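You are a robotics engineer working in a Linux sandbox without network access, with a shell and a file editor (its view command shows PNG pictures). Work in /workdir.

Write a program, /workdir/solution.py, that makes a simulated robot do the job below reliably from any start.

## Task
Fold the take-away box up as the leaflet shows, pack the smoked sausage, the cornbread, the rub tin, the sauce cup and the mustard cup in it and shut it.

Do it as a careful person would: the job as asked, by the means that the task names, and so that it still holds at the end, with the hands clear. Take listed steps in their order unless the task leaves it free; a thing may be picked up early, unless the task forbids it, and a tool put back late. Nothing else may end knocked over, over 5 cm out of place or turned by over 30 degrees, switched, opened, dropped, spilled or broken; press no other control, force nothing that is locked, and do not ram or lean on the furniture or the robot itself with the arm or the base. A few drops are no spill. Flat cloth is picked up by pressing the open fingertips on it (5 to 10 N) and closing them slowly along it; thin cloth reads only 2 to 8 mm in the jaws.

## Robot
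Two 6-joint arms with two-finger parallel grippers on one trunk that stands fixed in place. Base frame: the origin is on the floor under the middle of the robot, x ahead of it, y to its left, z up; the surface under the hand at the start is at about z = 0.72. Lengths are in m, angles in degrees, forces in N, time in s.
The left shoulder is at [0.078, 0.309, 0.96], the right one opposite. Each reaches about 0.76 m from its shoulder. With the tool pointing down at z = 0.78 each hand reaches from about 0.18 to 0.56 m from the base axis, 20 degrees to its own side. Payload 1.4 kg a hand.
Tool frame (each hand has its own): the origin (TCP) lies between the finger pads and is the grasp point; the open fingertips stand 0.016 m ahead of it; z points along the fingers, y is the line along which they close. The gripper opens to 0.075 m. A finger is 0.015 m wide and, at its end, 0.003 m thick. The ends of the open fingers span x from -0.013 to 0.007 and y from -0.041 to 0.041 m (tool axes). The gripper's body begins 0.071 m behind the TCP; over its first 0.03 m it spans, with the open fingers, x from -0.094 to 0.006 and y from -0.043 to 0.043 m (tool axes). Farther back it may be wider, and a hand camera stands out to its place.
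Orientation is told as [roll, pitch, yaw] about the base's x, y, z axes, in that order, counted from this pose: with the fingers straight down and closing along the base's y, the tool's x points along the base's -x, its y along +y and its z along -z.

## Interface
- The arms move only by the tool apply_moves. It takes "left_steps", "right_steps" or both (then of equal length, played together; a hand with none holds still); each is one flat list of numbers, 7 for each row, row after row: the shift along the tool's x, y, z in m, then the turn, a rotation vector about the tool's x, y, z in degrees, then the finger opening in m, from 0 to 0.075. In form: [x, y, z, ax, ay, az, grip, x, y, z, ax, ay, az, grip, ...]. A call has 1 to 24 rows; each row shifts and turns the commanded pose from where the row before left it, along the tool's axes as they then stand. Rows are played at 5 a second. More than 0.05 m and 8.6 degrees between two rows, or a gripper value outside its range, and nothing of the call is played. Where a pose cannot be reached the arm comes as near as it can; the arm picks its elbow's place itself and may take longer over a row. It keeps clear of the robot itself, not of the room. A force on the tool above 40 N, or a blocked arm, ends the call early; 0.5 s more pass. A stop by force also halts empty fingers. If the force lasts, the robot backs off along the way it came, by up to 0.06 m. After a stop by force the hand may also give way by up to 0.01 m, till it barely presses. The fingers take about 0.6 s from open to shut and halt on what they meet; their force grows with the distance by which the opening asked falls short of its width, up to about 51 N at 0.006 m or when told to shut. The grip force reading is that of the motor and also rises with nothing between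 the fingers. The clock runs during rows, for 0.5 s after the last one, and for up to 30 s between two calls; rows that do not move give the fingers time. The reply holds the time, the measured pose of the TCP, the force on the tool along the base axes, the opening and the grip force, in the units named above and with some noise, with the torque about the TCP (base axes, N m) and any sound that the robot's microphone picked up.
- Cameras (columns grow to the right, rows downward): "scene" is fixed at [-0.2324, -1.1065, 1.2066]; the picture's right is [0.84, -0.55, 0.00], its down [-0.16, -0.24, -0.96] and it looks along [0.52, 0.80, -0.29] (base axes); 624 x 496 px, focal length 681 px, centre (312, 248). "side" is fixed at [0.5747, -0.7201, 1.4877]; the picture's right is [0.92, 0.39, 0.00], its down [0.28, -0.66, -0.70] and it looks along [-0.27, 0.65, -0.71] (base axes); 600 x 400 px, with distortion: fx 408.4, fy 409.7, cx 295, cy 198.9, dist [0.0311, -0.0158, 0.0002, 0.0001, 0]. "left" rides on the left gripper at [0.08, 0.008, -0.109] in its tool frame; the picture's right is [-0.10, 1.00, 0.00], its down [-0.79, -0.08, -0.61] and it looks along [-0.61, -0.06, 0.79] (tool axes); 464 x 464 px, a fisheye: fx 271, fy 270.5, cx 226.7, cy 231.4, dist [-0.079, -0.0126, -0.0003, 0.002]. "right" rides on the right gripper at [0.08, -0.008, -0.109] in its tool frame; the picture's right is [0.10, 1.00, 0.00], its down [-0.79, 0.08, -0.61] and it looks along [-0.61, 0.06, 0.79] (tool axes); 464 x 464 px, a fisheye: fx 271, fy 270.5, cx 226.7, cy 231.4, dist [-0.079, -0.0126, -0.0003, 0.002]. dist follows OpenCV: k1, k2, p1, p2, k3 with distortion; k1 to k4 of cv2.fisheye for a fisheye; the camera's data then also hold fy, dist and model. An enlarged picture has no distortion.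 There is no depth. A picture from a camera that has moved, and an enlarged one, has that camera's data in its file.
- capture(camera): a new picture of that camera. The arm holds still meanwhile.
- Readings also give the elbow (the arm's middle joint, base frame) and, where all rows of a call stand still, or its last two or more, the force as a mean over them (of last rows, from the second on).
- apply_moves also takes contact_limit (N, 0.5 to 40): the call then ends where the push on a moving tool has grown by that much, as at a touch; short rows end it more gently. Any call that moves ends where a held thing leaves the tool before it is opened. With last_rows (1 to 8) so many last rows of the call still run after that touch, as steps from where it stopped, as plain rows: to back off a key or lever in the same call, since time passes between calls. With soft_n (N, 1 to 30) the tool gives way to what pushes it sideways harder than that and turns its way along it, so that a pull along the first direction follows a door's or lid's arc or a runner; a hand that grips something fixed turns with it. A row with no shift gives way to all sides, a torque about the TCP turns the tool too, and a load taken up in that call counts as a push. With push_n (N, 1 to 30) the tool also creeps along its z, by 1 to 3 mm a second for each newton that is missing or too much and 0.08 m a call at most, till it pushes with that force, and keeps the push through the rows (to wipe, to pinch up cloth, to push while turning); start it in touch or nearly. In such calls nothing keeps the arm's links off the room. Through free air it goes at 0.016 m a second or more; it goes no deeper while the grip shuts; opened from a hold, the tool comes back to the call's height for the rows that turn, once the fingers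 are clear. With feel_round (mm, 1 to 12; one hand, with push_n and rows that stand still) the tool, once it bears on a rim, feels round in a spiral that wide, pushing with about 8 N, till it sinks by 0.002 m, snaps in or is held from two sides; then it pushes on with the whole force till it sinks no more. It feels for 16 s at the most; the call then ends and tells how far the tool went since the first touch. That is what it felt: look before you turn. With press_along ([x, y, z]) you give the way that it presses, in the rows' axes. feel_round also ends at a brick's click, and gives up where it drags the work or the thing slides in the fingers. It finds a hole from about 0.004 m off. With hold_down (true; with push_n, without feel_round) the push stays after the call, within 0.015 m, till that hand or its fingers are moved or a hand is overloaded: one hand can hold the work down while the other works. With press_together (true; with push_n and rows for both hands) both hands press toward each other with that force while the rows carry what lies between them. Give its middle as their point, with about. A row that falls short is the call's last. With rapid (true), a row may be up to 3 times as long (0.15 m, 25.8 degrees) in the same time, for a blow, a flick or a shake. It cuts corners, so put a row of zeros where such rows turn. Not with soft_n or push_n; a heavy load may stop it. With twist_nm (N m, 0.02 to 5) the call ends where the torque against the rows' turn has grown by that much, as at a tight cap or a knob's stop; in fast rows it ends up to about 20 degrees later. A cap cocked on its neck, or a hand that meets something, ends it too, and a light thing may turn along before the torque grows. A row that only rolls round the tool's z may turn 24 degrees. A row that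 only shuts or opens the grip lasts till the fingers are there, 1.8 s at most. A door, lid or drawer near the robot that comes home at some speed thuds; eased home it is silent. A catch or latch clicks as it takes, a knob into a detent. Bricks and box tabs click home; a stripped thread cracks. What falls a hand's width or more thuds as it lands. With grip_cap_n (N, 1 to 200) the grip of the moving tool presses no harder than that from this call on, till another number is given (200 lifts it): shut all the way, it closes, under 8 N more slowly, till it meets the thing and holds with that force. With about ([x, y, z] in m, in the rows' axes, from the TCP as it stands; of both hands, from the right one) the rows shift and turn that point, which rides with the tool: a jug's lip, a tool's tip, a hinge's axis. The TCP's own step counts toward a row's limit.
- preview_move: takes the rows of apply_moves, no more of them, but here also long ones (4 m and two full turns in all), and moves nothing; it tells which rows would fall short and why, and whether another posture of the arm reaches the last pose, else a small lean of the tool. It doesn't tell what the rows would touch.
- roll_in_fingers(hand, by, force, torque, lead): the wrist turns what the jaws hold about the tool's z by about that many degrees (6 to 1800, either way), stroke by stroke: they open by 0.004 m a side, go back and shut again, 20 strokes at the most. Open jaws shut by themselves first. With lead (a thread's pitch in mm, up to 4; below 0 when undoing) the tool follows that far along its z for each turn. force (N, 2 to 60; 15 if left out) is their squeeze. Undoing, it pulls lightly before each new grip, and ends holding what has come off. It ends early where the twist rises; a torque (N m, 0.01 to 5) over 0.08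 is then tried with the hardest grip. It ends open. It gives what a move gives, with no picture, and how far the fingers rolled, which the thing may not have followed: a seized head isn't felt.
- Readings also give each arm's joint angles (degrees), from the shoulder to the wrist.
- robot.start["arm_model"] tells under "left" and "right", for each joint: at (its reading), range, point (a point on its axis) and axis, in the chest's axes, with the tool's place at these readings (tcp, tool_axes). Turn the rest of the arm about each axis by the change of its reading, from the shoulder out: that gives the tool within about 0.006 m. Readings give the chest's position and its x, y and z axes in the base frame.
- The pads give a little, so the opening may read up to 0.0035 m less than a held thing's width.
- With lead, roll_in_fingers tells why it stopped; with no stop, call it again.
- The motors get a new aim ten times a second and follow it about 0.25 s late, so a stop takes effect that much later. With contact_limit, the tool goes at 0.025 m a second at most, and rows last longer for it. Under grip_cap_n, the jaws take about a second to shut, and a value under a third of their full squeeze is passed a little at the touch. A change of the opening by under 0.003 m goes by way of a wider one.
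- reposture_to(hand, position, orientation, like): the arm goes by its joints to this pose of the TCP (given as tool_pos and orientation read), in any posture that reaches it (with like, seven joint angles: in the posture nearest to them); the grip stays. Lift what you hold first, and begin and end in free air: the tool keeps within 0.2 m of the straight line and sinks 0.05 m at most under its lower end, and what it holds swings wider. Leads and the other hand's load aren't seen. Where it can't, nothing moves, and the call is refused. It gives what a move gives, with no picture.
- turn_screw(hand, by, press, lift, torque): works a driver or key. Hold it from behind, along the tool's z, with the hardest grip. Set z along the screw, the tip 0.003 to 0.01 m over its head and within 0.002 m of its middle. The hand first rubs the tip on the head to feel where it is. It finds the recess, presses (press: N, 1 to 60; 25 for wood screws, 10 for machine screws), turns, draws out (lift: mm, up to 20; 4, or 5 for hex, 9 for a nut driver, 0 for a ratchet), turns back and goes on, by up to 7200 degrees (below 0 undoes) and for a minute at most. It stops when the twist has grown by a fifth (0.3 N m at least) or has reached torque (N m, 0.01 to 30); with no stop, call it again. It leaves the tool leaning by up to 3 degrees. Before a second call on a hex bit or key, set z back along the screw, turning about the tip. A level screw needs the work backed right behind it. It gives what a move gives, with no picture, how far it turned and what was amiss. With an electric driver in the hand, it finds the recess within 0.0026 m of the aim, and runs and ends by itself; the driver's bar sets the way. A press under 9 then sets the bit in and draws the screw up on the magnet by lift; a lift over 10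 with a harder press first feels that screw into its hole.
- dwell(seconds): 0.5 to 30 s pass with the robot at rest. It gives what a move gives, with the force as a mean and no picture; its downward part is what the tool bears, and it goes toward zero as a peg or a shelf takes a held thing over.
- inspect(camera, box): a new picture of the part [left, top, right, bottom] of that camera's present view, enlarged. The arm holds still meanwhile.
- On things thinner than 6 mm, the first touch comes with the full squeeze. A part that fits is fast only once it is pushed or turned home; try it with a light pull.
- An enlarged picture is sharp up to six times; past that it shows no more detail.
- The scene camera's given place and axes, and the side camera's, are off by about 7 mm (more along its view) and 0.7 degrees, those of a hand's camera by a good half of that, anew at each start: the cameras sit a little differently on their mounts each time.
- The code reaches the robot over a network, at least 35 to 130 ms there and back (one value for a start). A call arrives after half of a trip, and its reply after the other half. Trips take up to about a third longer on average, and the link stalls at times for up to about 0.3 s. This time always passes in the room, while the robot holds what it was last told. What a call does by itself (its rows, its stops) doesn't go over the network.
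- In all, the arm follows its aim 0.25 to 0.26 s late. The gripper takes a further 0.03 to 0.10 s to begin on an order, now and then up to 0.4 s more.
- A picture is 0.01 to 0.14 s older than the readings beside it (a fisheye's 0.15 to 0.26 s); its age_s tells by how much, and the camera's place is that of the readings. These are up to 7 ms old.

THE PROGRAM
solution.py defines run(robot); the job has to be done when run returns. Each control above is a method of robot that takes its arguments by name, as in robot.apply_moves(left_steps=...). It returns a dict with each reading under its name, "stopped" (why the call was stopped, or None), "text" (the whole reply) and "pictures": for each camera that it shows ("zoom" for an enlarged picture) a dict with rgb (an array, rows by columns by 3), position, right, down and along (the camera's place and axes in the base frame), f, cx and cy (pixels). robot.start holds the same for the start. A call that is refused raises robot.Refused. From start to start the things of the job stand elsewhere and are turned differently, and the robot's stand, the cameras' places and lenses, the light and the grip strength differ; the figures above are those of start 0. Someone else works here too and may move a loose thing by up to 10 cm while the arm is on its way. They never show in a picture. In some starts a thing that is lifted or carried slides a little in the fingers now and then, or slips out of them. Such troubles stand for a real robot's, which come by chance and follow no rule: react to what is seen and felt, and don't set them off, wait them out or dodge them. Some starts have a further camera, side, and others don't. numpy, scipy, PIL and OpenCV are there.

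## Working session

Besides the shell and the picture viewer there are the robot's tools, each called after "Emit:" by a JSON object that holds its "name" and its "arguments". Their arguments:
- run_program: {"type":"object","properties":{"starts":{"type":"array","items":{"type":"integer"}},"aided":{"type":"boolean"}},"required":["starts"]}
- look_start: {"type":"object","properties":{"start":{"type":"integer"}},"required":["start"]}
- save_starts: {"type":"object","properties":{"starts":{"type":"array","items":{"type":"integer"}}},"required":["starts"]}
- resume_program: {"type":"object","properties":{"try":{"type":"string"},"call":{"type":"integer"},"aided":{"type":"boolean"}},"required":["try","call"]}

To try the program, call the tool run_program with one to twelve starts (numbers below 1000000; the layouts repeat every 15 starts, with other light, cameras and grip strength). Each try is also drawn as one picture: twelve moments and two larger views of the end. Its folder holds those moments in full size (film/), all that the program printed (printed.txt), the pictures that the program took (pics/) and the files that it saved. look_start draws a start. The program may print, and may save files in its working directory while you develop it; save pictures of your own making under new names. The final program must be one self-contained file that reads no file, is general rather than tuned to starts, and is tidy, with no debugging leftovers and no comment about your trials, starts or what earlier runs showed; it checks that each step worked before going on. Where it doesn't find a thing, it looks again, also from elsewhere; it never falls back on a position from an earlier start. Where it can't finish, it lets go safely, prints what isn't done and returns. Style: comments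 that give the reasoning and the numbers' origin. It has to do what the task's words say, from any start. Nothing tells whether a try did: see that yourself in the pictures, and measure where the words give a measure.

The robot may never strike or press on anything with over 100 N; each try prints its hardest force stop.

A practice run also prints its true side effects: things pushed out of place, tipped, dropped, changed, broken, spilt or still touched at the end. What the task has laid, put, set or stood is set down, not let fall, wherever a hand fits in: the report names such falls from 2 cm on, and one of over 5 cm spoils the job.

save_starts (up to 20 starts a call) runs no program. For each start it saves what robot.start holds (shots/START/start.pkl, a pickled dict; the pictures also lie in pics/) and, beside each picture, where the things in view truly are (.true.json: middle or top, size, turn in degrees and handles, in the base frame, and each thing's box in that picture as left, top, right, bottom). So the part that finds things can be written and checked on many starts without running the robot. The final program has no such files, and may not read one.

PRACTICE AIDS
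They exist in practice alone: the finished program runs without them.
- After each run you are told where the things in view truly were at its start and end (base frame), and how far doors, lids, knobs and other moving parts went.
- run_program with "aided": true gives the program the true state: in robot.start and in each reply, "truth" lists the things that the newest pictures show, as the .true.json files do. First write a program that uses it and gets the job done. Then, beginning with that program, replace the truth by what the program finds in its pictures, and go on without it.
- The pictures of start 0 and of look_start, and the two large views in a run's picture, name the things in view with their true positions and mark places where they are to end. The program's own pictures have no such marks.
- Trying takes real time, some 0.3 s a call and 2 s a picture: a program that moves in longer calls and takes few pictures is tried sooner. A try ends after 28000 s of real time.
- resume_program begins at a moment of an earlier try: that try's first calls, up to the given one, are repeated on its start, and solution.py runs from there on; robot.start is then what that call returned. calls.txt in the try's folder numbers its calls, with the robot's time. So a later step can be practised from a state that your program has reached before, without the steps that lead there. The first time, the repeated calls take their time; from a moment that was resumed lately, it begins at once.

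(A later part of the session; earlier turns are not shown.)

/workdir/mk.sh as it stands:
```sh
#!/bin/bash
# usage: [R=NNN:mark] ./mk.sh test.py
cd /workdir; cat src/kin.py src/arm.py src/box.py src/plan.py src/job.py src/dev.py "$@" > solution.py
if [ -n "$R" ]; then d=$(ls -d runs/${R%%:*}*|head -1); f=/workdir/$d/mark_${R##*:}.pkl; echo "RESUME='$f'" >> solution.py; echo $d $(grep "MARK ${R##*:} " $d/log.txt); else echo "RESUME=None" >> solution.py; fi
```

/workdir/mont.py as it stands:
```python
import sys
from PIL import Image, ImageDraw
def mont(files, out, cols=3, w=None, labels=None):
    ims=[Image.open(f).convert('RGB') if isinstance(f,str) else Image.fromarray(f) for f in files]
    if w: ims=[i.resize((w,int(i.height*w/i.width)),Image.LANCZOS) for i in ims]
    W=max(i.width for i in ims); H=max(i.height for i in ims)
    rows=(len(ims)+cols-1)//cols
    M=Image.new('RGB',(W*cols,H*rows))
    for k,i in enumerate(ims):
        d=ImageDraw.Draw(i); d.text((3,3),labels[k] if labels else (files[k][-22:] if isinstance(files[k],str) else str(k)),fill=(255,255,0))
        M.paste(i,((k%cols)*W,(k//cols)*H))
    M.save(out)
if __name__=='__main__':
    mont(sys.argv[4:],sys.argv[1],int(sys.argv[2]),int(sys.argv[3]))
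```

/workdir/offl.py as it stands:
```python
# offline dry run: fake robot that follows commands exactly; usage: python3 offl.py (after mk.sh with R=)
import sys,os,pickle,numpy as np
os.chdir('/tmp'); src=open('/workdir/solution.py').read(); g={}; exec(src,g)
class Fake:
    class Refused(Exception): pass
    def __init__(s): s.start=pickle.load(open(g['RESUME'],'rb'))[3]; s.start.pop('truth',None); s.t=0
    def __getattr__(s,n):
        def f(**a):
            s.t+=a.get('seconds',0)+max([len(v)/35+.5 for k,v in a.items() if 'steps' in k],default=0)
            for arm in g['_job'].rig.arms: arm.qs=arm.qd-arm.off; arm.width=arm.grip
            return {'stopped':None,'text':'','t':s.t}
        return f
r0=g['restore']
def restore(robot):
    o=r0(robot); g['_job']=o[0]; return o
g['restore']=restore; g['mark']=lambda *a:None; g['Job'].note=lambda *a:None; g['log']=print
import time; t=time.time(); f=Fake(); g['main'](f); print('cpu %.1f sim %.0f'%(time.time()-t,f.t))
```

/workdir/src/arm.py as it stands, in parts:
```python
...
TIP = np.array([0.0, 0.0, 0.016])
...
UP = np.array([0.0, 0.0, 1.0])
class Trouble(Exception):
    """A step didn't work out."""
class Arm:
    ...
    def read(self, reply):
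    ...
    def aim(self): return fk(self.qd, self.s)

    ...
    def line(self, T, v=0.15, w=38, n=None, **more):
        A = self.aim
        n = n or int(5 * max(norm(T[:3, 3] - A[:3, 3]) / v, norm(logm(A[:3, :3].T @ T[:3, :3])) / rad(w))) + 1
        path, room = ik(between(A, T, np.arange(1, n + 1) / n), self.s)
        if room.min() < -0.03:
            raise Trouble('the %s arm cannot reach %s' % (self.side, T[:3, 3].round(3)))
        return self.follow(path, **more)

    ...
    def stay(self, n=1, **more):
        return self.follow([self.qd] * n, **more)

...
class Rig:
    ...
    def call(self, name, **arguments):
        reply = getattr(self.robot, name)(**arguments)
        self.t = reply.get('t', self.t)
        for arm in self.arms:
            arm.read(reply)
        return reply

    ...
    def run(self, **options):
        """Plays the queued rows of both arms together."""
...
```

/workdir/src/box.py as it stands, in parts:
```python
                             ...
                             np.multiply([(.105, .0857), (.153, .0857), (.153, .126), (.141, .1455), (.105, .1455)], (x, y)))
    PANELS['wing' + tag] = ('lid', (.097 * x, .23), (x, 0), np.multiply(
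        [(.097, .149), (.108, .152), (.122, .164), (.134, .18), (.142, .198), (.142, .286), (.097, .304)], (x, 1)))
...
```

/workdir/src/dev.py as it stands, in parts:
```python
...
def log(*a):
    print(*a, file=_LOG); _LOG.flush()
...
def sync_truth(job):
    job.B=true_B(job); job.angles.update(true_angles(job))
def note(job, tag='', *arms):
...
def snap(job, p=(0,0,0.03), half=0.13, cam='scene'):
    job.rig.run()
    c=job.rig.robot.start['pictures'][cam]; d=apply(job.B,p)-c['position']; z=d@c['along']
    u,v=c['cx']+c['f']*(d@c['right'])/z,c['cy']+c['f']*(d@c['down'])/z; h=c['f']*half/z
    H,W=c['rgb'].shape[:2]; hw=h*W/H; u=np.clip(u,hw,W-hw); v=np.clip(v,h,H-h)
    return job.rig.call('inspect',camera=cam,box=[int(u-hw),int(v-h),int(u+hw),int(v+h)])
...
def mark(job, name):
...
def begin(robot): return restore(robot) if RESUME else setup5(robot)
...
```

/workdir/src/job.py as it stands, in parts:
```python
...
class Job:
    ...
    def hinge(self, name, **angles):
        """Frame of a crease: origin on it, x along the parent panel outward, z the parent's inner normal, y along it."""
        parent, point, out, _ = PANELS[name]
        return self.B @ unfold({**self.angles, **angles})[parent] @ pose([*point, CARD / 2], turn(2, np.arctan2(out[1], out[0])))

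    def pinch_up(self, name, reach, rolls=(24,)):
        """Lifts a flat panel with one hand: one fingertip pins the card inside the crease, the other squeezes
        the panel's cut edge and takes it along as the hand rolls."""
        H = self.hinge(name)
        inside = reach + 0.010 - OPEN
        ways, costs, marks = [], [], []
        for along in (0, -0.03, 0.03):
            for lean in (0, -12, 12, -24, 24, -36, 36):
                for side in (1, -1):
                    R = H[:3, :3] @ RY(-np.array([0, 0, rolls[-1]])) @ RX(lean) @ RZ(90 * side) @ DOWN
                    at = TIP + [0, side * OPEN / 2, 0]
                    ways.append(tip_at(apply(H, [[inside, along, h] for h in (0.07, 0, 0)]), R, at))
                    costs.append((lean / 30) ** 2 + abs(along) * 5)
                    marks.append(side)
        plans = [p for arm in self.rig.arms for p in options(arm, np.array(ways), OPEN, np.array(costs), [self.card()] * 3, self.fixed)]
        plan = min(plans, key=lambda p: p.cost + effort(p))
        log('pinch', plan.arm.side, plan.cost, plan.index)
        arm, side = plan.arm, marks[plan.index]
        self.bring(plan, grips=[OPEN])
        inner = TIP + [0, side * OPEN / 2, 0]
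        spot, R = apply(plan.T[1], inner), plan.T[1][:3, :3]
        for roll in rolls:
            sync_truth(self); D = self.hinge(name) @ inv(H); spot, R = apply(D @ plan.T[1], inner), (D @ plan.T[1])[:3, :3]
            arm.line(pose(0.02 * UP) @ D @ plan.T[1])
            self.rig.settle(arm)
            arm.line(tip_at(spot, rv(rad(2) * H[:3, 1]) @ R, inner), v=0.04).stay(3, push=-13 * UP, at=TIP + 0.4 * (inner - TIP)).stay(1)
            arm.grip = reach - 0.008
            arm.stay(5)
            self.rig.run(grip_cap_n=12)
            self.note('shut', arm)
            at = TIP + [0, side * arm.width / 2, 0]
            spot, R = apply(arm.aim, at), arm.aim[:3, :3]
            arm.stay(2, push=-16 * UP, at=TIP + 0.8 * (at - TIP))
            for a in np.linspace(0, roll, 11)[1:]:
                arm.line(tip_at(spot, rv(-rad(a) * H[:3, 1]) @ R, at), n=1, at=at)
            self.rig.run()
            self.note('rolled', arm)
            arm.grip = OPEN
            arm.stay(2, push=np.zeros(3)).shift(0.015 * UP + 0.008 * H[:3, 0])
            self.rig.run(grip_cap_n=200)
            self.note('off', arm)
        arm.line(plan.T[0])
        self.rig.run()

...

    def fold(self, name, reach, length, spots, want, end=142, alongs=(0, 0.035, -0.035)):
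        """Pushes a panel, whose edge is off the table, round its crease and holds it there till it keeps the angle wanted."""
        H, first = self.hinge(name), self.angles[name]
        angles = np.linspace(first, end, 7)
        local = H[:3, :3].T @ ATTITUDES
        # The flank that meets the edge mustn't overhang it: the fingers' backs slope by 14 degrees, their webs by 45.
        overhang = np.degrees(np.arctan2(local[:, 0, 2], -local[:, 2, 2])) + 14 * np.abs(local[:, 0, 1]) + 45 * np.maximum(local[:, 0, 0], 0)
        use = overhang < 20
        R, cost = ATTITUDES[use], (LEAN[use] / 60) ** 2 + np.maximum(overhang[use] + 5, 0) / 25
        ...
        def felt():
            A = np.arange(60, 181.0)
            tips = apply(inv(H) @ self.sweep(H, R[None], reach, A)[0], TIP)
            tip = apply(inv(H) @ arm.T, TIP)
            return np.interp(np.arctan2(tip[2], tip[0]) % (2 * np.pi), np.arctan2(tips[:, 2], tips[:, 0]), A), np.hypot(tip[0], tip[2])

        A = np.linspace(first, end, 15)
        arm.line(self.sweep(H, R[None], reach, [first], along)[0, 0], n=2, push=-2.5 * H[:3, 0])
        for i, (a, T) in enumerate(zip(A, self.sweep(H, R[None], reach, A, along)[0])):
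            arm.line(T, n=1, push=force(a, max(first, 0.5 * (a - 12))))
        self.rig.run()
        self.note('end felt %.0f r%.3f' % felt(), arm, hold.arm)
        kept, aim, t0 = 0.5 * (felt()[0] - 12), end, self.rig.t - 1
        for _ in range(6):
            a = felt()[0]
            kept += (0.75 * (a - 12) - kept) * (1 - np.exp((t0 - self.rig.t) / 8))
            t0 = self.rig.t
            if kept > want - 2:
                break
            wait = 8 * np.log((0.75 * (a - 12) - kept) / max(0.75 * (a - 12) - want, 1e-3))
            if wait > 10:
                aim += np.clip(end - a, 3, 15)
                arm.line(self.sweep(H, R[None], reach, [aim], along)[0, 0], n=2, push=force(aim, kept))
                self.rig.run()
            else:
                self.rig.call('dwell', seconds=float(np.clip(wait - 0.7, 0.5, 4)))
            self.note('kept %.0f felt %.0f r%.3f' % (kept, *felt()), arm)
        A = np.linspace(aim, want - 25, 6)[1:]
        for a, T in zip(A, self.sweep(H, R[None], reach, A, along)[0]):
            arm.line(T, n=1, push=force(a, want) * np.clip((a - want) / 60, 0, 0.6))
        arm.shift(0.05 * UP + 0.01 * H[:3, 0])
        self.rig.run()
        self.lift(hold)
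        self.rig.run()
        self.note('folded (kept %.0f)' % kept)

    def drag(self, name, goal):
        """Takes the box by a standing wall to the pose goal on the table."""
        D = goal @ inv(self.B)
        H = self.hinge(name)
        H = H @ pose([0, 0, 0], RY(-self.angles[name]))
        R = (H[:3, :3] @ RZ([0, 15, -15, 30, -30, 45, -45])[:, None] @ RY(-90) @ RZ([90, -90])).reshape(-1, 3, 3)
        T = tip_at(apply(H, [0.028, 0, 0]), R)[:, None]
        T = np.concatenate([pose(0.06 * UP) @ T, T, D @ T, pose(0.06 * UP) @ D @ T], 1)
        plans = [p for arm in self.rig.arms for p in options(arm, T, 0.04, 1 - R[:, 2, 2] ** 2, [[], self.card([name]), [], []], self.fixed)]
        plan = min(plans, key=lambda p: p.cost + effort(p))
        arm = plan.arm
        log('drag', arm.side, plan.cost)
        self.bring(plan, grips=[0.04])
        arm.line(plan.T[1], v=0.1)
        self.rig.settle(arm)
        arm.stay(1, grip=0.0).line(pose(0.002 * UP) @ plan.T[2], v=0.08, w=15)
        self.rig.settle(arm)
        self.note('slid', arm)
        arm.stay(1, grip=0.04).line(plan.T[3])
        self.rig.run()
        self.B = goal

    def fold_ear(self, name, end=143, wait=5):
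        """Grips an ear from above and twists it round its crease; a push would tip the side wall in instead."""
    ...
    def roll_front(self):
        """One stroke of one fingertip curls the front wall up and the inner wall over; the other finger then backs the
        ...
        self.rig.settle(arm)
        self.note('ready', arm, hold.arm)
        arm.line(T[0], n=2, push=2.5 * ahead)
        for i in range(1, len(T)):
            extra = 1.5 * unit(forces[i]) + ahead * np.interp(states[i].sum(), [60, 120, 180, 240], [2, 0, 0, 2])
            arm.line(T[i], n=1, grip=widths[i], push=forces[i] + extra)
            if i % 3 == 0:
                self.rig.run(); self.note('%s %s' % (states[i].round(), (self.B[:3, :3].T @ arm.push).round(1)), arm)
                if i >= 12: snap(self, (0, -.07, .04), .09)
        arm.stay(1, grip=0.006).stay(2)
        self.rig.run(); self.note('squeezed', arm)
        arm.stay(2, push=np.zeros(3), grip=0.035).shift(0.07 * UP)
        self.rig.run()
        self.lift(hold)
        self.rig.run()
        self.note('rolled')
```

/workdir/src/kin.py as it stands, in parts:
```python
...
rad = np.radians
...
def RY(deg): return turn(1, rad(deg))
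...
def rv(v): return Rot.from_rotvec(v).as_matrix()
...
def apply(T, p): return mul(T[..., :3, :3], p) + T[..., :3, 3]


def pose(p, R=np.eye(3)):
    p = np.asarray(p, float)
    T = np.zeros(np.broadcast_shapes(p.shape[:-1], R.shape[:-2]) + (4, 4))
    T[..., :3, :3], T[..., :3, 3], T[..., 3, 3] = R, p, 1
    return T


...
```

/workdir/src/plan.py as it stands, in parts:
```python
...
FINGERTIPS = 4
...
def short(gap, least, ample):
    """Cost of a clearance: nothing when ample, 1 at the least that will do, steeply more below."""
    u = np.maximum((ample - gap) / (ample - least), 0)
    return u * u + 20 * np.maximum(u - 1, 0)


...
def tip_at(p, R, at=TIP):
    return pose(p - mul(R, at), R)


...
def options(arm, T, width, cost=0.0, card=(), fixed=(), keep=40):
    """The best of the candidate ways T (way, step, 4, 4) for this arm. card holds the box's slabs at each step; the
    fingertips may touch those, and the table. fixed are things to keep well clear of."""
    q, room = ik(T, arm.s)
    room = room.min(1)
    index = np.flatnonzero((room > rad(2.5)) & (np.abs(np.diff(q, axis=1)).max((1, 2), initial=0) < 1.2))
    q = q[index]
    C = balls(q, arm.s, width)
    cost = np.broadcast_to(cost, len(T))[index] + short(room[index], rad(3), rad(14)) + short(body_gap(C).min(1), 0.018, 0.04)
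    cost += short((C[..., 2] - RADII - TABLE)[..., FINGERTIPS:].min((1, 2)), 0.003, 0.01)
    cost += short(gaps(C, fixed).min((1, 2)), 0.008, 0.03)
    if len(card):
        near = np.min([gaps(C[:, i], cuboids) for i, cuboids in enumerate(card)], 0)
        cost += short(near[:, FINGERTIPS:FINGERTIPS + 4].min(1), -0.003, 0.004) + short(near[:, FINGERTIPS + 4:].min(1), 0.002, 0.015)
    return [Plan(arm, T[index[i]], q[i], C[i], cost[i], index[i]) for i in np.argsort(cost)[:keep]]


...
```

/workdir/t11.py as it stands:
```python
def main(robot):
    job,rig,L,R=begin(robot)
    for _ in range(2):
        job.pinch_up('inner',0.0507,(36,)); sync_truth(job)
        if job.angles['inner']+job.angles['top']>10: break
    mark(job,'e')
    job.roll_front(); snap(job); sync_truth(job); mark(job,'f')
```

Emit:
{"name": "resume_program", "arguments": {"try": "030_start5", "call": 98, "aided": true}}

```text
start 5: the program ran to its end; ended at 267 s after 37 calls; force stops 0; side effects: none; picture: runs/031_start5/film.png
truly, at the start (base frame, m): take-away box middle [0.45, -0.016, 0.721], turned -175.0 degrees; smoked sausage middle [0.361, 0.318, 0.739], turned 168.0 degrees; take-away box inside top [0.45, -0.018, 0.723], turned -175.0 degrees; cornbread middle [0.479, 0.293, 0.741], turned 78.0 degrees; rub tin middle [0.501, -0.447, 0.739], turned -97.0 degrees; sauce cup middle [0.332, -0.426, 0.742], turned -97.0 degrees; mustard cup middle [0.416, -0.437, 0.742], turned -97.0 degrees; take-away box right lid wing middle [0.352, -0.255, 0.721], turned to 0.0 degrees (shut 90.0, open 0.0); take-away box lid flap middle [0.478, -0.347, 0.721], turned to 0.0 degrees (shut 90.0, open 0.0); take-away box lid middle [0.469, -0.242, 0.721], turned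 to 0.0 degrees (shut 90.0, open 0.0); sauce board middle [0.416, -0.437, 0.724], turned -97.0 degrees; take-away box right front ear middle [0.313, 0.087, 0.721], turned to -0.0 degrees (shut 90.0, open 0.0); take-away box right back ear middle [0.332, -0.142, 0.721], turned to 0.0 degrees (shut 90.0, open 0.0); take-away box right side middle [0.322, -0.027, 0.721], turned to 0.0 degrees (shut 90.0, open 0.0); take-away box back wall middle [0.46, -0.132, 0.721], turned to -0.0 degrees (shut 90.0, open 0.0); take-away box left lid wing middle [0.587, -0.235, 0.721], turned to 0.0 degrees (shut 90.0, open 0.0)
truly, at the end (base frame, m): take-away box middle [0.391, -0.011, 0.722], turned -176.0 degrees; smoked sausage middle [0.361, 0.318, 0.739], turned 168.0 degrees; take-away box inside top [0.391, -0.013, 0.723], turned -176.0 degrees; cornbread middle [0.479, 0.293, 0.741], turned 78.0 degrees; rub tin middle [0.501, -0.447, 0.739], turned -96.0 degrees; sauce cup middle [0.332, -0.429, 0.742], turned -96.0 degrees; mustard cup middle [0.416, -0.438, 0.742], turned -96.0 degrees; take-away box left back ear middle [0.474, -0.096, 0.753], turned to 81.6 degrees (shut 90.0, open 0.0); take-away box left front ear middle [0.463, 0.083, 0.753], turned to 81.8 degrees (shut 90.0, open 0.0); take-away box right front ear middle [0.308, 0.074, 0.752], turned to 80.9 degrees (shut 90.0, open 0.0); take-away box front wall middle [0.383, 0.104, 0.722], turned to -0.0 degrees (shut 90.0, open 0.0); take-away box left side middle [0.497, -0.005, 0.748], turned to 79.3 degrees (shut 90.0, open 0.0); take-away box wall top middle [0.381, 0.134, 0.722], turned to 5.8 degrees (shut 90.0, open 0.0); take-away box back wall middle [0.398, -0.127, 0.722], turned to 0.2 degrees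 (shut 90.0, open 0.0); take-away box inner wall middle [0.379, 0.163, 0.725], turned to 0.5 degrees (shut 90.0, open 0.0); take-away box right back ear middle [0.32, -0.106, 0.752], turned to 81.6 degrees (shut 90.0, open 0.0)
truly, parts that move: take-away box right lid wing turns from 90 (shut) to 0 (open) degrees: 0 at the start, 0 to 0.1 on the way, 0.1 at the end; take-away box lid flap turns from 90 (shut) to 0 (open) degrees: 0 at the start, 0 to 0.1 on the way, 0 at the end; take-away box lid turns from 90 (shut) to 0 (open) degrees: 0 at the start, -0.1 to 0.7 on the way, -0 at the end; take-away box right front ear turns from 90 (shut) to 0 (open) degrees: -0 at the start, -0.5 to 141.6 on the way, 80.9 at the end; take-away box right back ear turns from 90 (shut) to 0 (open) degrees: 0 at the start, -0.5 to 143.1 on the way, 81.6 at the end; take-away box right side turns from 90 (shut) to 0 (open) degrees: 0 at the start, 0 to 85.2 on the way, 81.2 at the end; take-away box back wall turns from 90 (shut) to 0 (open) degrees: -0 at the start, -0.9 to 0.7 on the way, 0.2 at the end; take-away box left lid wing turns from 90 (shut) to 0 (open) degrees: 0 at the start, 0 to 0.1 on the way, 0.1 at the end
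```

```bash
cd /workdir; cat > last.sh <<'E'
#!/bin/bash
# last log + montage (tmp/a.png) of the last N zooms
cd /workdir; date; d=$(ls -d runs/* | tail -1); cat $d/log.txt | cut -c1-230 | tail -${1:-70}; ls $d/pics/*zoom.png >/dev/null 2>&1 && python3 mont.py tmp/a.png ${3:-3} ${4:-480} $(ls $d/pics/*zoom.png | tail -${2:-6})
E
./last.sh 70 5
```

```text
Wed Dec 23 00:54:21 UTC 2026
pinch left 0.7794328239754831 3
104 shut | l 6,-138,0/6,-202,-2 e 5,-4,-1 F -0,-1,20 w64 g9 |  | dB -0,-6 0
105 rolled | l 9,-144,3/8,-181,30 e 7,-1,-3 F 5,-2,17 w45 g0 | top=3 inner=-2 frontE-=93 side-=89 | dB -1,-5 0
106 off | l 5,-155,13/4,-215,59 e 2,-15,2 F -2,1,-2 w75 g0 | frontE-=84 side-=82 | dB -2,-5 0
pinch left 0.5803546190581617 3
112 shut | l 4,-136,0/4,-202,-1 e 4,2,-2 F 1,-2,18 w66 g13 | frontE-=82 side-=79 | dB -0,-1 0
113 rolled | l 8,-140,3/7,-176,32 e 7,6,-4 F 5,-1,16 w46 g0 | top=4 frontE-=99 side-=92 | dB -0,-1 0
114 off | l 5,-155,16/4,-212,65 e 2,-12,4 F -1,1,0 w75 g0 | frontE-=84 side-=82 | dB -3,-2 0
MARK e 115
front left [1.57 0.36 0.14] 10
120 ready | l -2,-210,6 e -2,2,0 F -1,1,-0 w0 g34 r -59,26,-1/13,47,-0 e 7,-4,-4 F -0,1,20 w75 g0 | side-=79 frontE-=82 | dB 0,0 0
121 [25. 14. 20.] [0.  4.7 0.5] | l -25,-139,81 e -25,34,22 F -0,-1,-0 w0 g35 | top=6 inner=0 | dB 0,0 0
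122 [55. 25. 28.] [-0.   3.8 -1. ] | l -3,-88,96/-4,-118,94 e -3,25,6 F 2,-3,-1 w30 g0 |  | dB 0,0 0
123 [80. 33. 33.] [-0.   3.4 -2.2] | l 2,-49,86/1,-99,83 e 2,19,-0 F 1,-2,0 w50 g0 |  | dB 0,0 0
124 [90. 45. 45.] [ 0.   2.5 -4.3] | l 12,-44,55/11,-95,54 e 11,4,-9 F 1,-2,1 w50 g0 |  | dB 0,0 0
126 [90. 60. 60.] [-0.   2.2 -6.2] | l 20,-54,27/19,-93,27 e 19,-4,-16 F -0,0,2 w40 g0 |  | dB 0,0 0
128 [90. 75. 75.] [-0.   1.7 -8.9] | l 26,-73,5/26,-101,7 e 26,-12,-20 F 1,1,5 w28 g0 |  | dB 0,0 0
130 [90. 90. 90.] [ -0.   -1.7 -12.1] | l 27,-82,3 e 27,4,-14 F 2,7,14 w9 g1 |  | dB 0,0 0
132 squeezed | l 23,-83,4 e 23,2,-13 F 1,5,13 w6 g1 |  | dB 0,0 0
134 rolled | |  | dB -0,-1 0
MARK f 135
```

```bash
cd /workdir; python3 - <<'E'
s=open('/workdir/src/plan.py').read()
s=s.replace("""        cost += short(near[:, FINGERTIPS:FINGERTIPS + 4].min(1), -0.003, 0.004) + short(near[:, FINGERTIPS + 4:].min(1), 0.002, 0.015)""","""        cost += short(near[:, FINGERTIPS:FINGERTIPS + 4].min(1), -0.003, 0.004) + short(near[:, FINGERTIPS + 4:FINGERTIPS + 12].min(1), 0.002, 0.012)
        cost += short(near[:, FINGERTIPS + 12:].min(1), 0.008, 0.025)""")
open('/workdir/src/plan.py','w').write(s)
s=open('/workdir/src/job.py').read()
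s=s.replace("""            for a in np.linspace(0, roll, 11)[1:]:
                arm.line(tip_at(spot, rv(-rad(a) * H[:3, 1]) @ R, at), n=1, at=at)
""","""            for i, a in enumerate(np.linspace(0, roll, 11)[1:]):
                arm.line(tip_at(spot, rv(-rad(a) * H[:3, 1]) @ R, at), n=1, at=at)
                if i % 3 == 2: self.rig.run(); self.note('r%.0f' % a, arm)
""")
open('/workdir/src/job.py','w').write(s)
E
sed -i 's/(36,)/(40,)/; s/^    mark(job,.e.)/    mark(job,"e"); assert job.angles["inner"]+job.angles["top"]>10/' t11.py; R=030:backear- ./mk.sh t11.py; python3 offl.py 2>&1 | head -2
```

```text
runs/030_start5 MARK backear- 98
pinch left 1.2570318403330663 7
pinch left 1.2570318403330663 7
```

Emit:
{"name": "resume_program", "arguments": {"try": "030_start5", "call": 98, "aided": true}}

```text
start 5: the program ran to its end; ended at 253 s after 32 calls; force stops 0; side effects: sampler inner is still touched; picture: runs/032_start5/film.png
truly, at the start (base frame, m): take-away box middle [0.45, -0.016, 0.721], turned -175.0 degrees; smoked sausage middle [0.361, 0.318, 0.739], turned 168.0 degrees; take-away box inside top [0.45, -0.018, 0.723], turned -175.0 degrees; cornbread middle [0.479, 0.293, 0.741], turned 78.0 degrees; rub tin middle [0.501, -0.447, 0.739], turned -97.0 degrees; sauce cup middle [0.332, -0.426, 0.742], turned -97.0 degrees; mustard cup middle [0.416, -0.437, 0.742], turned -97.0 degrees; take-away box right lid wing middle [0.352, -0.255, 0.721], turned to 0.0 degrees (shut 90.0, open 0.0); take-away box lid flap middle [0.478, -0.347, 0.721], turned to 0.0 degrees (shut 90.0, open 0.0); take-away box lid middle [0.469, -0.242, 0.721], turned to 0.0 degrees (shut 90.0, open 0.0); sauce board middle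 [0.416, -0.437, 0.724], turned -97.0 degrees; take-away box right front ear middle [0.313, 0.087, 0.721], turned to -0.0 degrees (shut 90.0, open 0.0); take-away box right back ear middle [0.332, -0.142, 0.721], turned to 0.0 degrees (shut 90.0, open 0.0); take-away box right side middle [0.322, -0.027, 0.721], turned to 0.0 degrees (shut 90.0, open 0.0); take-away box back wall middle [0.46, -0.132, 0.721], turned to -0.0 degrees (shut 90.0, open 0.0); take-away box left lid wing middle [0.587, -0.235, 0.721], turned to 0.0 degrees (shut 90.0, open 0.0)
truly, at the end (base frame, m): take-away box middle [0.386, -0.019, 0.721], turned -177.0 degrees; smoked sausage middle [0.361, 0.318, 0.739], turned 168.0 degrees; take-away box inside top [0.387, -0.021, 0.723], turned -177.0 degrees; cornbread middle [0.479, 0.293, 0.741], turned 78.0 degrees; rub tin middle [0.501, -0.448, 0.739], turned -96.0 degrees; sauce cup middle [0.332, -0.429, 0.742], turned -96.0 degrees; mustard cup middle [0.416, -0.438, 0.742], turned -96.0 degrees; take-away box inner wall middle [0.381, 0.064, 0.799], turned to 40.1 degrees (shut 90.0, open 0.0); take-away box wall top middle [0.38, 0.083, 0.776], turned to 17.9 degrees (shut 90.0, open 0.0); take-away box front wall middle [0.381, 0.076, 0.747], turned to 75.6 degrees (shut 90.0, open 0.0); take-away box left back ear middle [0.47, -0.104, 0.753], turned to 81.7 degrees (shut 90.0, open 0.0); take-away box left front ear middle [0.459, 0.073, 0.753], turned to 86.1 degrees (shut 90.0, open 0.0); take-away box left side middle [0.493, -0.013, 0.748], turned to 79.5 degrees (shut 90.0, open 0.0); take-away box right front ear middle [0.305, 0.063, 0.752], turned to 86.5 degrees (shut 90.0, open 0.0); take-away box back wall middle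 [0.393, -0.135, 0.721], turned to 0.0 degrees (shut 90.0, open 0.0); take-away box right back ear middle [0.315, -0.114, 0.752], turned to 81.6 degrees (shut 90.0, open 0.0)
truly, parts that move: take-away box right lid wing turns from 90 (shut) to 0 (open) degrees: 0 at the start, 0 to 0 on the way, 0 at the end; take-away box lid flap turns from 90 (shut) to 0 (open) degrees: 0 at the start, 0 to 0.1 on the way, 0.1 at the end; take-away box lid turns from 90 (shut) to 0 (open) degrees: 0 at the start, 0 to 0 on the way, 0 at the end; take-away box right front ear turns from 90 (shut) to 0 (open) degrees: -0 at the start, -0 to 95.8 on the way, 86.5 at the end; take-away box right back ear turns from 90 (shut) to 0 (open) degrees: 0 at the start, 0 to 81.8 on the way, 81.6 at the end; take-away box right side turns from 90 (shut) to 0 (open) degrees: 0 at the start, 0 to 81.3 on the way, 81.3 at the end; take-away box back wall turns from 90 (shut) to 0 (open) degrees: -0 at the start, -0 to 0.2 on the way, 0 at the end; take-away box left lid wing turns from 90 (shut) to 0 (open) degrees: 0 at the start, 0 to 0 on the way, 0 at the end
```

```bash
cd /workdir; ./last.sh 70 5
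```

```text
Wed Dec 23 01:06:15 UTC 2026
pinch left 1.2570318403330663 7
104 shut | l 7,-138,2/6,-203,0 e 6,-2,1 F 3,-1,26 w65 g11 |  | dB -0,-4 0
105 r12 | l 8,-136,2/6,-199,14 e 7,0,1 F 3,-2,25 w64 g7 | inner=8 top=8 | dB -0,-4 0
106 r24 | l 7,-146,4/6,-195,26 e 6,-5,1 F 1,0,19 w54 g4 | inner=14 top=16 | dB -0,-4 0
107 r36 | l 9,-145,4/9,-187,35 e 6,-3,0 F 2,-0,18 w52 g9 | inner=27 | dB -0,-4 -1
108 rolled | l 8,-146,5/7,-185,38 e 4,-4,0 F 2,1,18 w52 g8 | inner=31 | dB -0,-4 -1
109 off | l 4,-153,16/5,-209,66 e 1,-13,4 F -1,1,-1 w75 g0 | inner=9 top=2 | dB -0,-5 -1
MARK e 110
front left [1.99 0.37 0.58] 10
115 ready | l -6,-210,6 e -2,1,1 F 0,-1,0 w0 g40 r -58,27,-1/14,47,-0 e 8,-3,-3 F -0,2,21 w75 g0 |  | dB 0,0 1
116 [25. 14. 20.] [-0.   4.5  0.9] | l -7,-171,64 e -4,2,5 F 1,-5,0 w0 g39 | inner=33 top=21 front=16 | dB 0,0 1
117 [55. 25. 28.] [ 0.   3.8 -0.9] | l -8,-101,95/-9,-130,94 e -6,13,6 F 1,-3,1 w29 g0 | inner=35 top=30 front=57 | dB 0,0 1
118 [80. 33. 33.] [-0.   3.4 -2.2] | l -7,-53,88/-8,-108,86 e -5,12,2 F 1,-2,1 w56 g1 | inner=33 top=28 front=88 side-=78 frontE-=92 frontE+=91 | dB 0,0 1
119 [90. 45. 45.] [ 0.   2.5 -4.3] | l -5,-45,67/-6,-95,67 e -5,2,4 F 1,-4,6 w50 g0 | inner=65 top=21 front=91 frontE-=94 frontE+=94 | dB 0,0 1
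121 [90. 60. 60.] [-0.   2.2 -6.2] | l -5,-44,62/-6,-85,62 e -4,5,19 F 3,-1,20 w41 g2 | top=26 side-=79 | dB 0,0 1
123 [90. 75. 75.] [-0.   1.7 -8.9] | l -9,-59,55/-10,-87,56 e -9,2,29 F 5,-2,30 w28 g3 | inner=66 top=27 frontE-=95 | dB 0,0 0
125 [90. 90. 90.] [ -0.   -1.7 -12.1] | l -18,-76,52/-18,-88,53 e -18,4,36 F 7,0,35 w12 g8 | top=30 inner=65 side-=80 | dB 0,0 0
127 squeezed | l -20,-83,53 e -20,3,36 F 6,-1,34 w8 g11 | top=33 inner=62 frontE+=96 | dB 0,0 0
129 rolled | | inner=40 top=18 front=76 frontE-=86 frontE+=86 | dB 0,5 0
MARK f 130
```

```bash
cd /workdir
python3 - <<'E'
s=open('/workdir/src/job.py').read()
s=s.replace("""                if i % 3 == 2: self.rig.run(); self.note('r%.0f' % a, arm)
""","")
i=s.index("        kept, aim, t0 = 0.5"); j=s.index("        A = np.linspace(aim, want - 25, 6)[1:]")
s=s[:i]+"""        aim, kept = end, want
        self.rig.call('dwell', seconds=wait)
        self.note('dwell felt %.0f r%.3f' % felt(), arm)
"""+s[j:]
s=s.replace("spots, want, end=142,","spots, want, end=142, wait=5,")
s=s.replace("""    def drag(self, name, goal):""","""    def drag(self, name, goal, y=0):""").replace("""        H = self.hinge(name)
        H = H @ pose([0, 0, 0], RY(-self.angles[name]))""","""        H = self.hinge(name) @ pose([0, y, 0], RY(-self.angles[name]))""")
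s=s.replace("if i >= 12: snap(self, (0, -.07, .04), .09)","if i in (12, 21): snap(self, (0, -.07, .04), .09)")
open('/workdir/src/job.py','w').write(s)
s=open('/workdir/src/box.py').read()
s=s.replace("(.097 * x, .23)","(.097 * x, .242)")
open('/workdir/src/box.py','w').write(s)
E
cat > t12.py <<'E'
def up(job,name,reach,least=11,roll=42):
    for _ in range(3):
        if job.angles[name]+(job.angles['top'] if name=='inner' else 0)>least: return
        job.pinch_up(name,reach,(roll,)); sync_truth(job)
    raise Trouble('no lift '+name)
def main(robot):
    job,rig,L,R=begin(robot); st=job.__dict__.get('stage',0)
    def side(tag,x):
        up(job,'side'+tag,.053); job.fold('side'+tag,.053,.171,[(-x*d,y) for d in (0,.035) for y in (-.045,0,.045)],92,end=146,wait=20)
    def wing(tag,x):
        up(job,'wing'+tag,.045); job.fold('wing'+tag,.045,.155,[(-x*d,y) for d in (0,.035) for y in (.18,.22,.26)],85,end=142,wait=7)
    def flap():
        up(job,'flap',.046); job.fold('flap',.046,.19,[(x,y) for x in (0,.03,-.03) for y in (.19,.22)],100,end=155,wait=14)
    def front():
        up(job,'inner',.0507,9); job.roll_front(); sync_truth(job); assert job.angles['inner']>80
    steps=[lambda:side('+',1),lambda:job.drag('side+',pose([-.08,0,0])@job.B),lambda:side('-',-1)]+[lambda n=n:job.fold_ear(n) for n in ('front ear+','front ear-','back ear+','back ear-')]
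    steps+=[front,lambda:job.drag('side+',pose([0,.11,0])@job.B),flap,lambda:wing('+',1),lambda:wing('-',-1)]
    for i in range(st,len(steps)):
        steps[i](); 
        if i in (1,7,8,11): snap(job,half=.2)
        sync_truth(job); job.stage=i+1; mark(job,'s%d'%(i+1))
E
./mk.sh t12.py
```

```text
(no output)
```

Emit:
{"name": "run_program", "arguments": {"starts": [5], "aided": true}}

```text
start 5: the program ran to its end; ended at 54 s after 26 calls; force stops 0; side effects: none; picture: runs/033_start5/film.png
truly, at the start (base frame, m): take-away box middle [0.45, -0.016, 0.721], turned -175.0 degrees; smoked sausage middle [0.361, 0.318, 0.739], turned 168.0 degrees; take-away box inside top [0.45, -0.018, 0.723], turned -175.0 degrees; cornbread middle [0.479, 0.293, 0.741], turned 78.0 degrees; rub tin middle [0.501, -0.447, 0.739], turned -97.0 degrees; sauce cup middle [0.332, -0.426, 0.742], turned -97.0 degrees; mustard cup middle [0.416, -0.437, 0.742], turned -97.0 degrees; take-away box right lid wing middle [0.352, -0.255, 0.721], turned to 0.0 degrees (shut 90.0, open 0.0); take-away box lid flap middle [0.478, -0.347, 0.721], turned to 0.0 degrees (shut 90.0, open 0.0); take-away box lid middle [0.469, -0.242, 0.721], turned to 0.0 degrees (shut 90.0, open 0.0); sauce board middle [0.416, -0.437, 0.724], turned -97.0 degrees; take-away box right front ear middle [0.313, 0.087, 0.721], turned to -0.0 degrees (shut 90.0, open 0.0); take-away box right back ear middle [0.332, -0.142, 0.721], turned to 0.0 degrees (shut 90.0, open 0.0); take-away box right side middle [0.322, -0.027, 0.721], turned to 0.0 degrees (shut 90.0, open 0.0); take-away box back wall middle [0.46, -0.132, 0.721], turned to -0.0 degrees (shut 90.0, open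 0.0); take-away box left lid wing middle [0.587, -0.235, 0.721], turned to 0.0 degrees (shut 90.0, open 0.0)
truly, at the end (base frame, m): take-away box middle [0.452, -0.017, 0.721], turned -175.0 degrees; smoked sausage middle [0.361, 0.318, 0.739], turned 168.0 degrees; take-away box inside top [0.452, -0.019, 0.723], turned -175.0 degrees; cornbread middle [0.479, 0.293, 0.741], turned 78.0 degrees; rub tin middle [0.501, -0.447, 0.739], turned -97.0 degrees; sauce cup middle [0.332, -0.426, 0.742], turned -97.0 degrees; mustard cup middle [0.416, -0.437, 0.742], turned -97.0 degrees; take-away box right side middle [0.326, -0.028, 0.731], turned to 21.8 degrees (shut 90.0, open 0.0); take-away box right front ear middle [0.317, 0.087, 0.732], turned to 0.3 degrees (shut 90.0, open 0.0); take-away box right back ear middle [0.336, -0.142, 0.731], turned to 0.3 degrees (shut 90.0, open 0.0); take-away box front wall middle [0.442, 0.098, 0.722], turned to 0.1 degrees (shut 90.0, open 0.0); take-away box back wall middle [0.462, -0.132, 0.722], turned to 0.1 degrees (shut 90.0, open 0.0); take-away box wall top middle [0.44, 0.128, 0.722], turned to -0.0 degrees (shut 90.0, open 0.0); take-away box inner wall middle [0.437, 0.157, 0.722], turned to -0.0 degrees (shut 90.0, open 0.0); take-away box right lid wing middle [0.354, -0.256, 0.722], turned to 0.0 degrees (shut 90.0, open 0.0); sauce board middle [0.416, -0.437, 0.724], turned -97.0 degrees
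truly, parts that move: take-away box right lid wing turns from 90 (shut) to 0 (open) degrees: 0 at the start, 0 to 0 on the way, 0 at the end; take-away box lid flap turns from 90 (shut) to 0 (open) degrees: 0 at the start, 0 to 0 on the way, 0 at the end; take-away box lid turns from 90 (shut) to 0 (open) degrees: 0 at the start, 0 to 0 on the way, 0 at the end; take-away box right front ear turns from 90 (shut) to 0 (open) degrees: -0 at the start, -0 to 0.3 on the way, 0.3 at the end; take-away box right back ear turns from 90 (shut) to 0 (open) degrees: 0 at the start, 0 to 0.3 on the way, 0.3 at the end; take-away box right side turns from 90 (shut) to 0 (open) degrees: 0 at the start, 0 to 21.8 on the way, 21.8 at the end; take-away box back wall turns from 90 (shut) to 0 (open) degrees: -0 at the start, -0 to 0.1 on the way, 0.1 at the end; take-away box left lid wing turns from 90 (shut) to 0 (open) degrees: 0 at the start, 0 to 0 on the way, 0 at the end
```

```bash
cd /workdir; ./last.sh 200 5 | grep -v -e '^[0-9]* \(a8\|a14\|ready\|dwell |\|off\)'
```

```text
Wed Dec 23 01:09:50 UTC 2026
pinch left 0.669111279945904 8
7 shut | l 158,-0,4/112,-1,5 e 7,1,4 F 1,-2,23 w46 g4 |  | dB -1,1 0
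8 rolled | l 140,-1,32/107,-1,2 e 1,-0,1 F -0,-0,18 w44 g0 |  | dB -1,1 0
pinch left 0.6691112799459094 8
15 shut | l 170,-1,1/97,0,4 e 7,-0,2 F 1,-2,24 w73 g8 |  | dB 0,0 0
16 rolled | l 127,1,33/93,1,4 e -7,1,-6 F -1,-0,17 w46 g0 | side+=1 | dB 1,-0 0
pinch left 0.6691112799459094 8
23 shut | l 171,-0,2/98,1,4 e 6,0,3 F 1,-3,25 w73 g9 |  | dB -1,0 0
24 rolled | l 141,-2,40/98,-2,3 e -1,-2,-3 F -0,-0,15 w56 g0 | side+=22 | dB -2,0 0
line 811, in run
    try: main(robot)
         ~~~~^^^^^^^
  File "solution.py", line 831, in main
    steps[i]();
    ~~~~~~~~^^
  File "solution.py", line 828, in <lambda>
    steps=[lambda:side('+',1),lambda:job.drag('side+',pose([-.08,0,0])@job.B),lambda:side('-',-1)]+[lambda n=n:job.fold_ear(n) for n in ('front ear+','front ear-','back ear+','back ear-')]
                  ~~~~^^^^^^^
  File "solution.py", line 821, in side
    up(job,'side'+tag,.053); job.fold('side'+tag,.053,.171,[(-x*d,y) for d in (0,.035) for y in (-.045,0,.045)],92,end=146,wait=20)
    ~~^^^^^^^^^^^^^^^^^^^^^
  File "solution.py", line 817, in up
    raise Trouble('no lift '+name)
<run_path>.Trouble: no lift side+
```

```bash
cd /workdir
python3 - <<'E'
s=open('/workdir/src/job.py').read()
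i=s.index("            arm.line(tip_at(spot, rv(rad(2) * H"); j=s.index("            self.note('rolled', arm)")
s=s[:i]+"""            arm.line(tip_at(spot, rv(rad(3) * H[:3, 1]) @ R, inner), v=0.04).stay(3, push=-9 * UP, at=TIP).stay(1)
            arm.grip = reach - 0.008
            arm.stay(4)
            self.rig.run(grip_cap_n=15)
            self.note('shut', arm)
            at = TIP + [0, side * arm.width / 2, 0]
            spot, R = apply(arm.aim, at), arm.aim[:3, :3]
            arm.stay(3, push=-16 * UP)
            for a in np.r_[1.5, 3, 4.5, 6, np.linspace(6, roll, 9)[1:]]:
                arm.line(tip_at(spot, rv(-rad(a) * H[:3, 1]) @ R, at), n=1, at=TIP + min(a / 6, 1) * (at - TIP))
            self.rig.run()
"""+s[j:]
open('/workdir/src/job.py','w').write(s)
E
./mk.sh t12.py
```

```text
(no output)
```

Emit:
{"name": "run_program", "arguments": {"starts": [5], "aided": true}}

```text
start 5: the program ran to its end; ended at 52 s after 26 calls; force stops 0; side effects: none; picture: runs/034_start5/film.png
truly, at the start (base frame, m): take-away box middle [0.45, -0.016, 0.721], turned -175.0 degrees; smoked sausage middle [0.361, 0.318, 0.739], turned 168.0 degrees; take-away box inside top [0.45, -0.018, 0.723], turned -175.0 degrees; cornbread middle [0.479, 0.293, 0.741], turned 78.0 degrees; rub tin middle [0.501, -0.447, 0.739], turned -97.0 degrees; sauce cup middle [0.332, -0.426, 0.742], turned -97.0 degrees; mustard cup middle [0.416, -0.437, 0.742], turned -97.0 degrees; take-away box right lid wing middle [0.352, -0.255, 0.721], turned to 0.0 degrees (shut 90.0, open 0.0); take-away box lid flap middle [0.478, -0.347, 0.721], turned to 0.0 degrees (shut 90.0, open 0.0); take-away box lid middle [0.469, -0.242, 0.721], turned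 to 0.0 degrees (shut 90.0, open 0.0); sauce board middle [0.416, -0.437, 0.724], turned -97.0 degrees; take-away box right front ear middle [0.313, 0.087, 0.721], turned to -0.0 degrees (shut 90.0, open 0.0); take-away box right back ear middle [0.332, -0.142, 0.721], turned to 0.0 degrees (shut 90.0, open 0.0); take-away box right side middle [0.322, -0.027, 0.721], turned to 0.0 degrees (shut 90.0, open 0.0); take-away box back wall middle [0.46, -0.132, 0.721], turned to -0.0 degrees (shut 90.0, open 0.0); take-away box left lid wing middle [0.587, -0.235, 0.721], turned to 0.0 degrees (shut 90.0, open 0.0)
truly, at the end (base frame, m): take-away box middle [0.454, -0.017, 0.721], turned -175.0 degrees; smoked sausage middle [0.361, 0.318, 0.739], turned 168.0 degrees; take-away box inside top [0.454, -0.019, 0.723], turned -175.0 degrees; cornbread middle [0.479, 0.293, 0.741], turned 78.0 degrees; rub tin middle [0.501, -0.447, 0.739], turned -97.0 degrees; sauce cup middle [0.332, -0.426, 0.742], turned -97.0 degrees; mustard cup middle [0.416, -0.437, 0.742], turned -97.0 degrees; take-away box right side middle [0.326, -0.028, 0.723], turned to 2.2 degrees (shut 90.0, open 0.0); take-away box right front ear middle [0.317, 0.086, 0.723], turned to 0.4 degrees (shut 90.0, open 0.0); take-away box right back ear middle [0.336, -0.143, 0.723], turned to 0.3 degrees (shut 90.0, open 0.0); take-away box front wall middle [0.444, 0.098, 0.722], turned to 0.0 degrees (shut 90.0, open 0.0); take-away box back wall middle [0.464, -0.133, 0.722], turned to 0.0 degrees (shut 90.0, open 0.0); take-away box wall top middle [0.442, 0.128, 0.722], turned to -0.0 degrees (shut 90.0, open 0.0); take-away box inner wall middle [0.439, 0.157, 0.722], turned to -0.0 degrees (shut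 90.0, open 0.0); take-away box right lid wing middle [0.356, -0.256, 0.722], turned to 0.0 degrees (shut 90.0, open 0.0); sauce board middle [0.416, -0.437, 0.724], turned -97.0 degrees
truly, parts that move: take-away box right lid wing turns from 90 (shut) to 0 (open) degrees: 0 at the start, 0 to 0 on the way, 0 at the end; take-away box lid flap turns from 90 (shut) to 0 (open) degrees: 0 at the start, 0 to 0 on the way, 0 at the end; take-away box lid turns from 90 (shut) to 0 (open) degrees: 0 at the start, 0 to 0 on the way, 0 at the end; take-away box right front ear turns from 90 (shut) to 0 (open) degrees: -0 at the start, -0 to 0.4 on the way, 0.4 at the end; take-away box right back ear turns from 90 (shut) to 0 (open) degrees: 0 at the start, 0 to 0.3 on the way, 0.3 at the end; take-away box right side turns from 90 (shut) to 0 (open) degrees: 0 at the start, 0 to 2.3 on the way, 2.2 at the end; take-away box back wall turns from 90 (shut) to 0 (open) degrees: -0 at the start, -0 to 0.1 on the way, 0 at the end; take-away box left lid wing turns from 90 (shut) to 0 (open) degrees: 0 at the start, 0 to 0 on the way, 0 at the end
```

```bash
cd /workdir; ./last.sh 200 5 | grep -v -e '^[0-9]* \(a8\|a14\|ready\|dwell |\)'
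```

```text
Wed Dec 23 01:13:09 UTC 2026
pinch left 0.669111279945904 8
7 shut | l 164,0,5/118,-1,6 e 12,1,6 F 1,-2,19 w46 g3 |  | dB -2,1 0
8 rolled | l 146,-0,32/113,-1,2 e 6,1,2 F 0,-0,18 w44 g0 |  | dB -2,1 0
9 off | l 170,1,58/115,2,7 e 11,3,2 F -3,1,-1 w75 g0 |  | dB -2,1 0
pinch left 0.669111279945904 8
15 shut | l 168,-2,3/103,-0,5 e 8,-1,4 F 2,-3,21 w66 g11 |  | dB 0,0 0
16 rolled | l 135,1,32/100,1,3 e -2,1,-4 F -1,-1,17 w46 g0 | side+=2 | dB 0,0 0
17 off | l 164,5,62/108,5,12 e 8,5,-0 F -3,2,-1 w75 g0 |  | dB 0,0 0
pinch left 0.669111279945904 8
23 shut | l 163,2,5/117,1,5 e 11,2,6 F 3,-2,20 w46 g4 | side+=-0 | dB -2,0 0
24 rolled | l 145,1,32/112,1,2 e 5,1,2 F 1,-1,16 w44 g0 | side+=2 | dB -2,0 0
25 off | l 168,3,59/112,4,8 e 8,4,3 F -3,1,-1 w75 g0 |  | dB -2,0 0
line 811, in run
    try: main(robot)
         ~~~~^^^^^^^
  File "solution.py", line 831, in main
    steps[i]();
    ~~~~~~~~^^
  File "solution.py", line 828, in <lambda>
    steps=[lambda:side('+',1),lambda:job.drag('side+',pose([-.08,0,0])@job.B),lambda:side('-',-1)]+[lambda n=n:job.fold_ear(n) for n in ('front ear+','front ear-','back ear+','back ear-')]
                  ~~~~^^^^^^^
  File "solution.py", line 821, in side
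    up(job,'side'+tag,.053); job.fold('side'+tag,.053,.171,[(-x*d,y) for d in (0,.035) for y in (-.045,0,.045)],92,end=146,wait=20)
    ~~^^^^^^^^^^^^^^^^^^^^^
  File "solution.py", line 817, in up
    raise Trouble('no lift '+name)
<run_path>.Trouble: no lift side+
```

```bash
cd /workdir
python3 - <<'E'
s=open('/workdir/src/job.py').read()
s=s.replace("plans = [p for arm in self.rig.arms for p in options(arm, np.array(ways)","plans = [p for arm in (self.rig.arms if name != 'side+' else [self.rig.right]) for p in options(arm, np.array(ways)")
s=s.replace("rv(rad(3) * H[:3, 1]) @ R, inner), v=0.04).stay(3, push=-9 * UP, at=TIP).stay(1)","rv(rad(2.3) * H[:3, 1]) @ R, inner), v=0.04).stay(3, push=-11 * UP, at=TIP + 0.3 * (inner - TIP)).stay(1)")
open('/workdir/src/job.py','w').write(s)
E
./mk.sh t12.py
```

```text
(no output)
```

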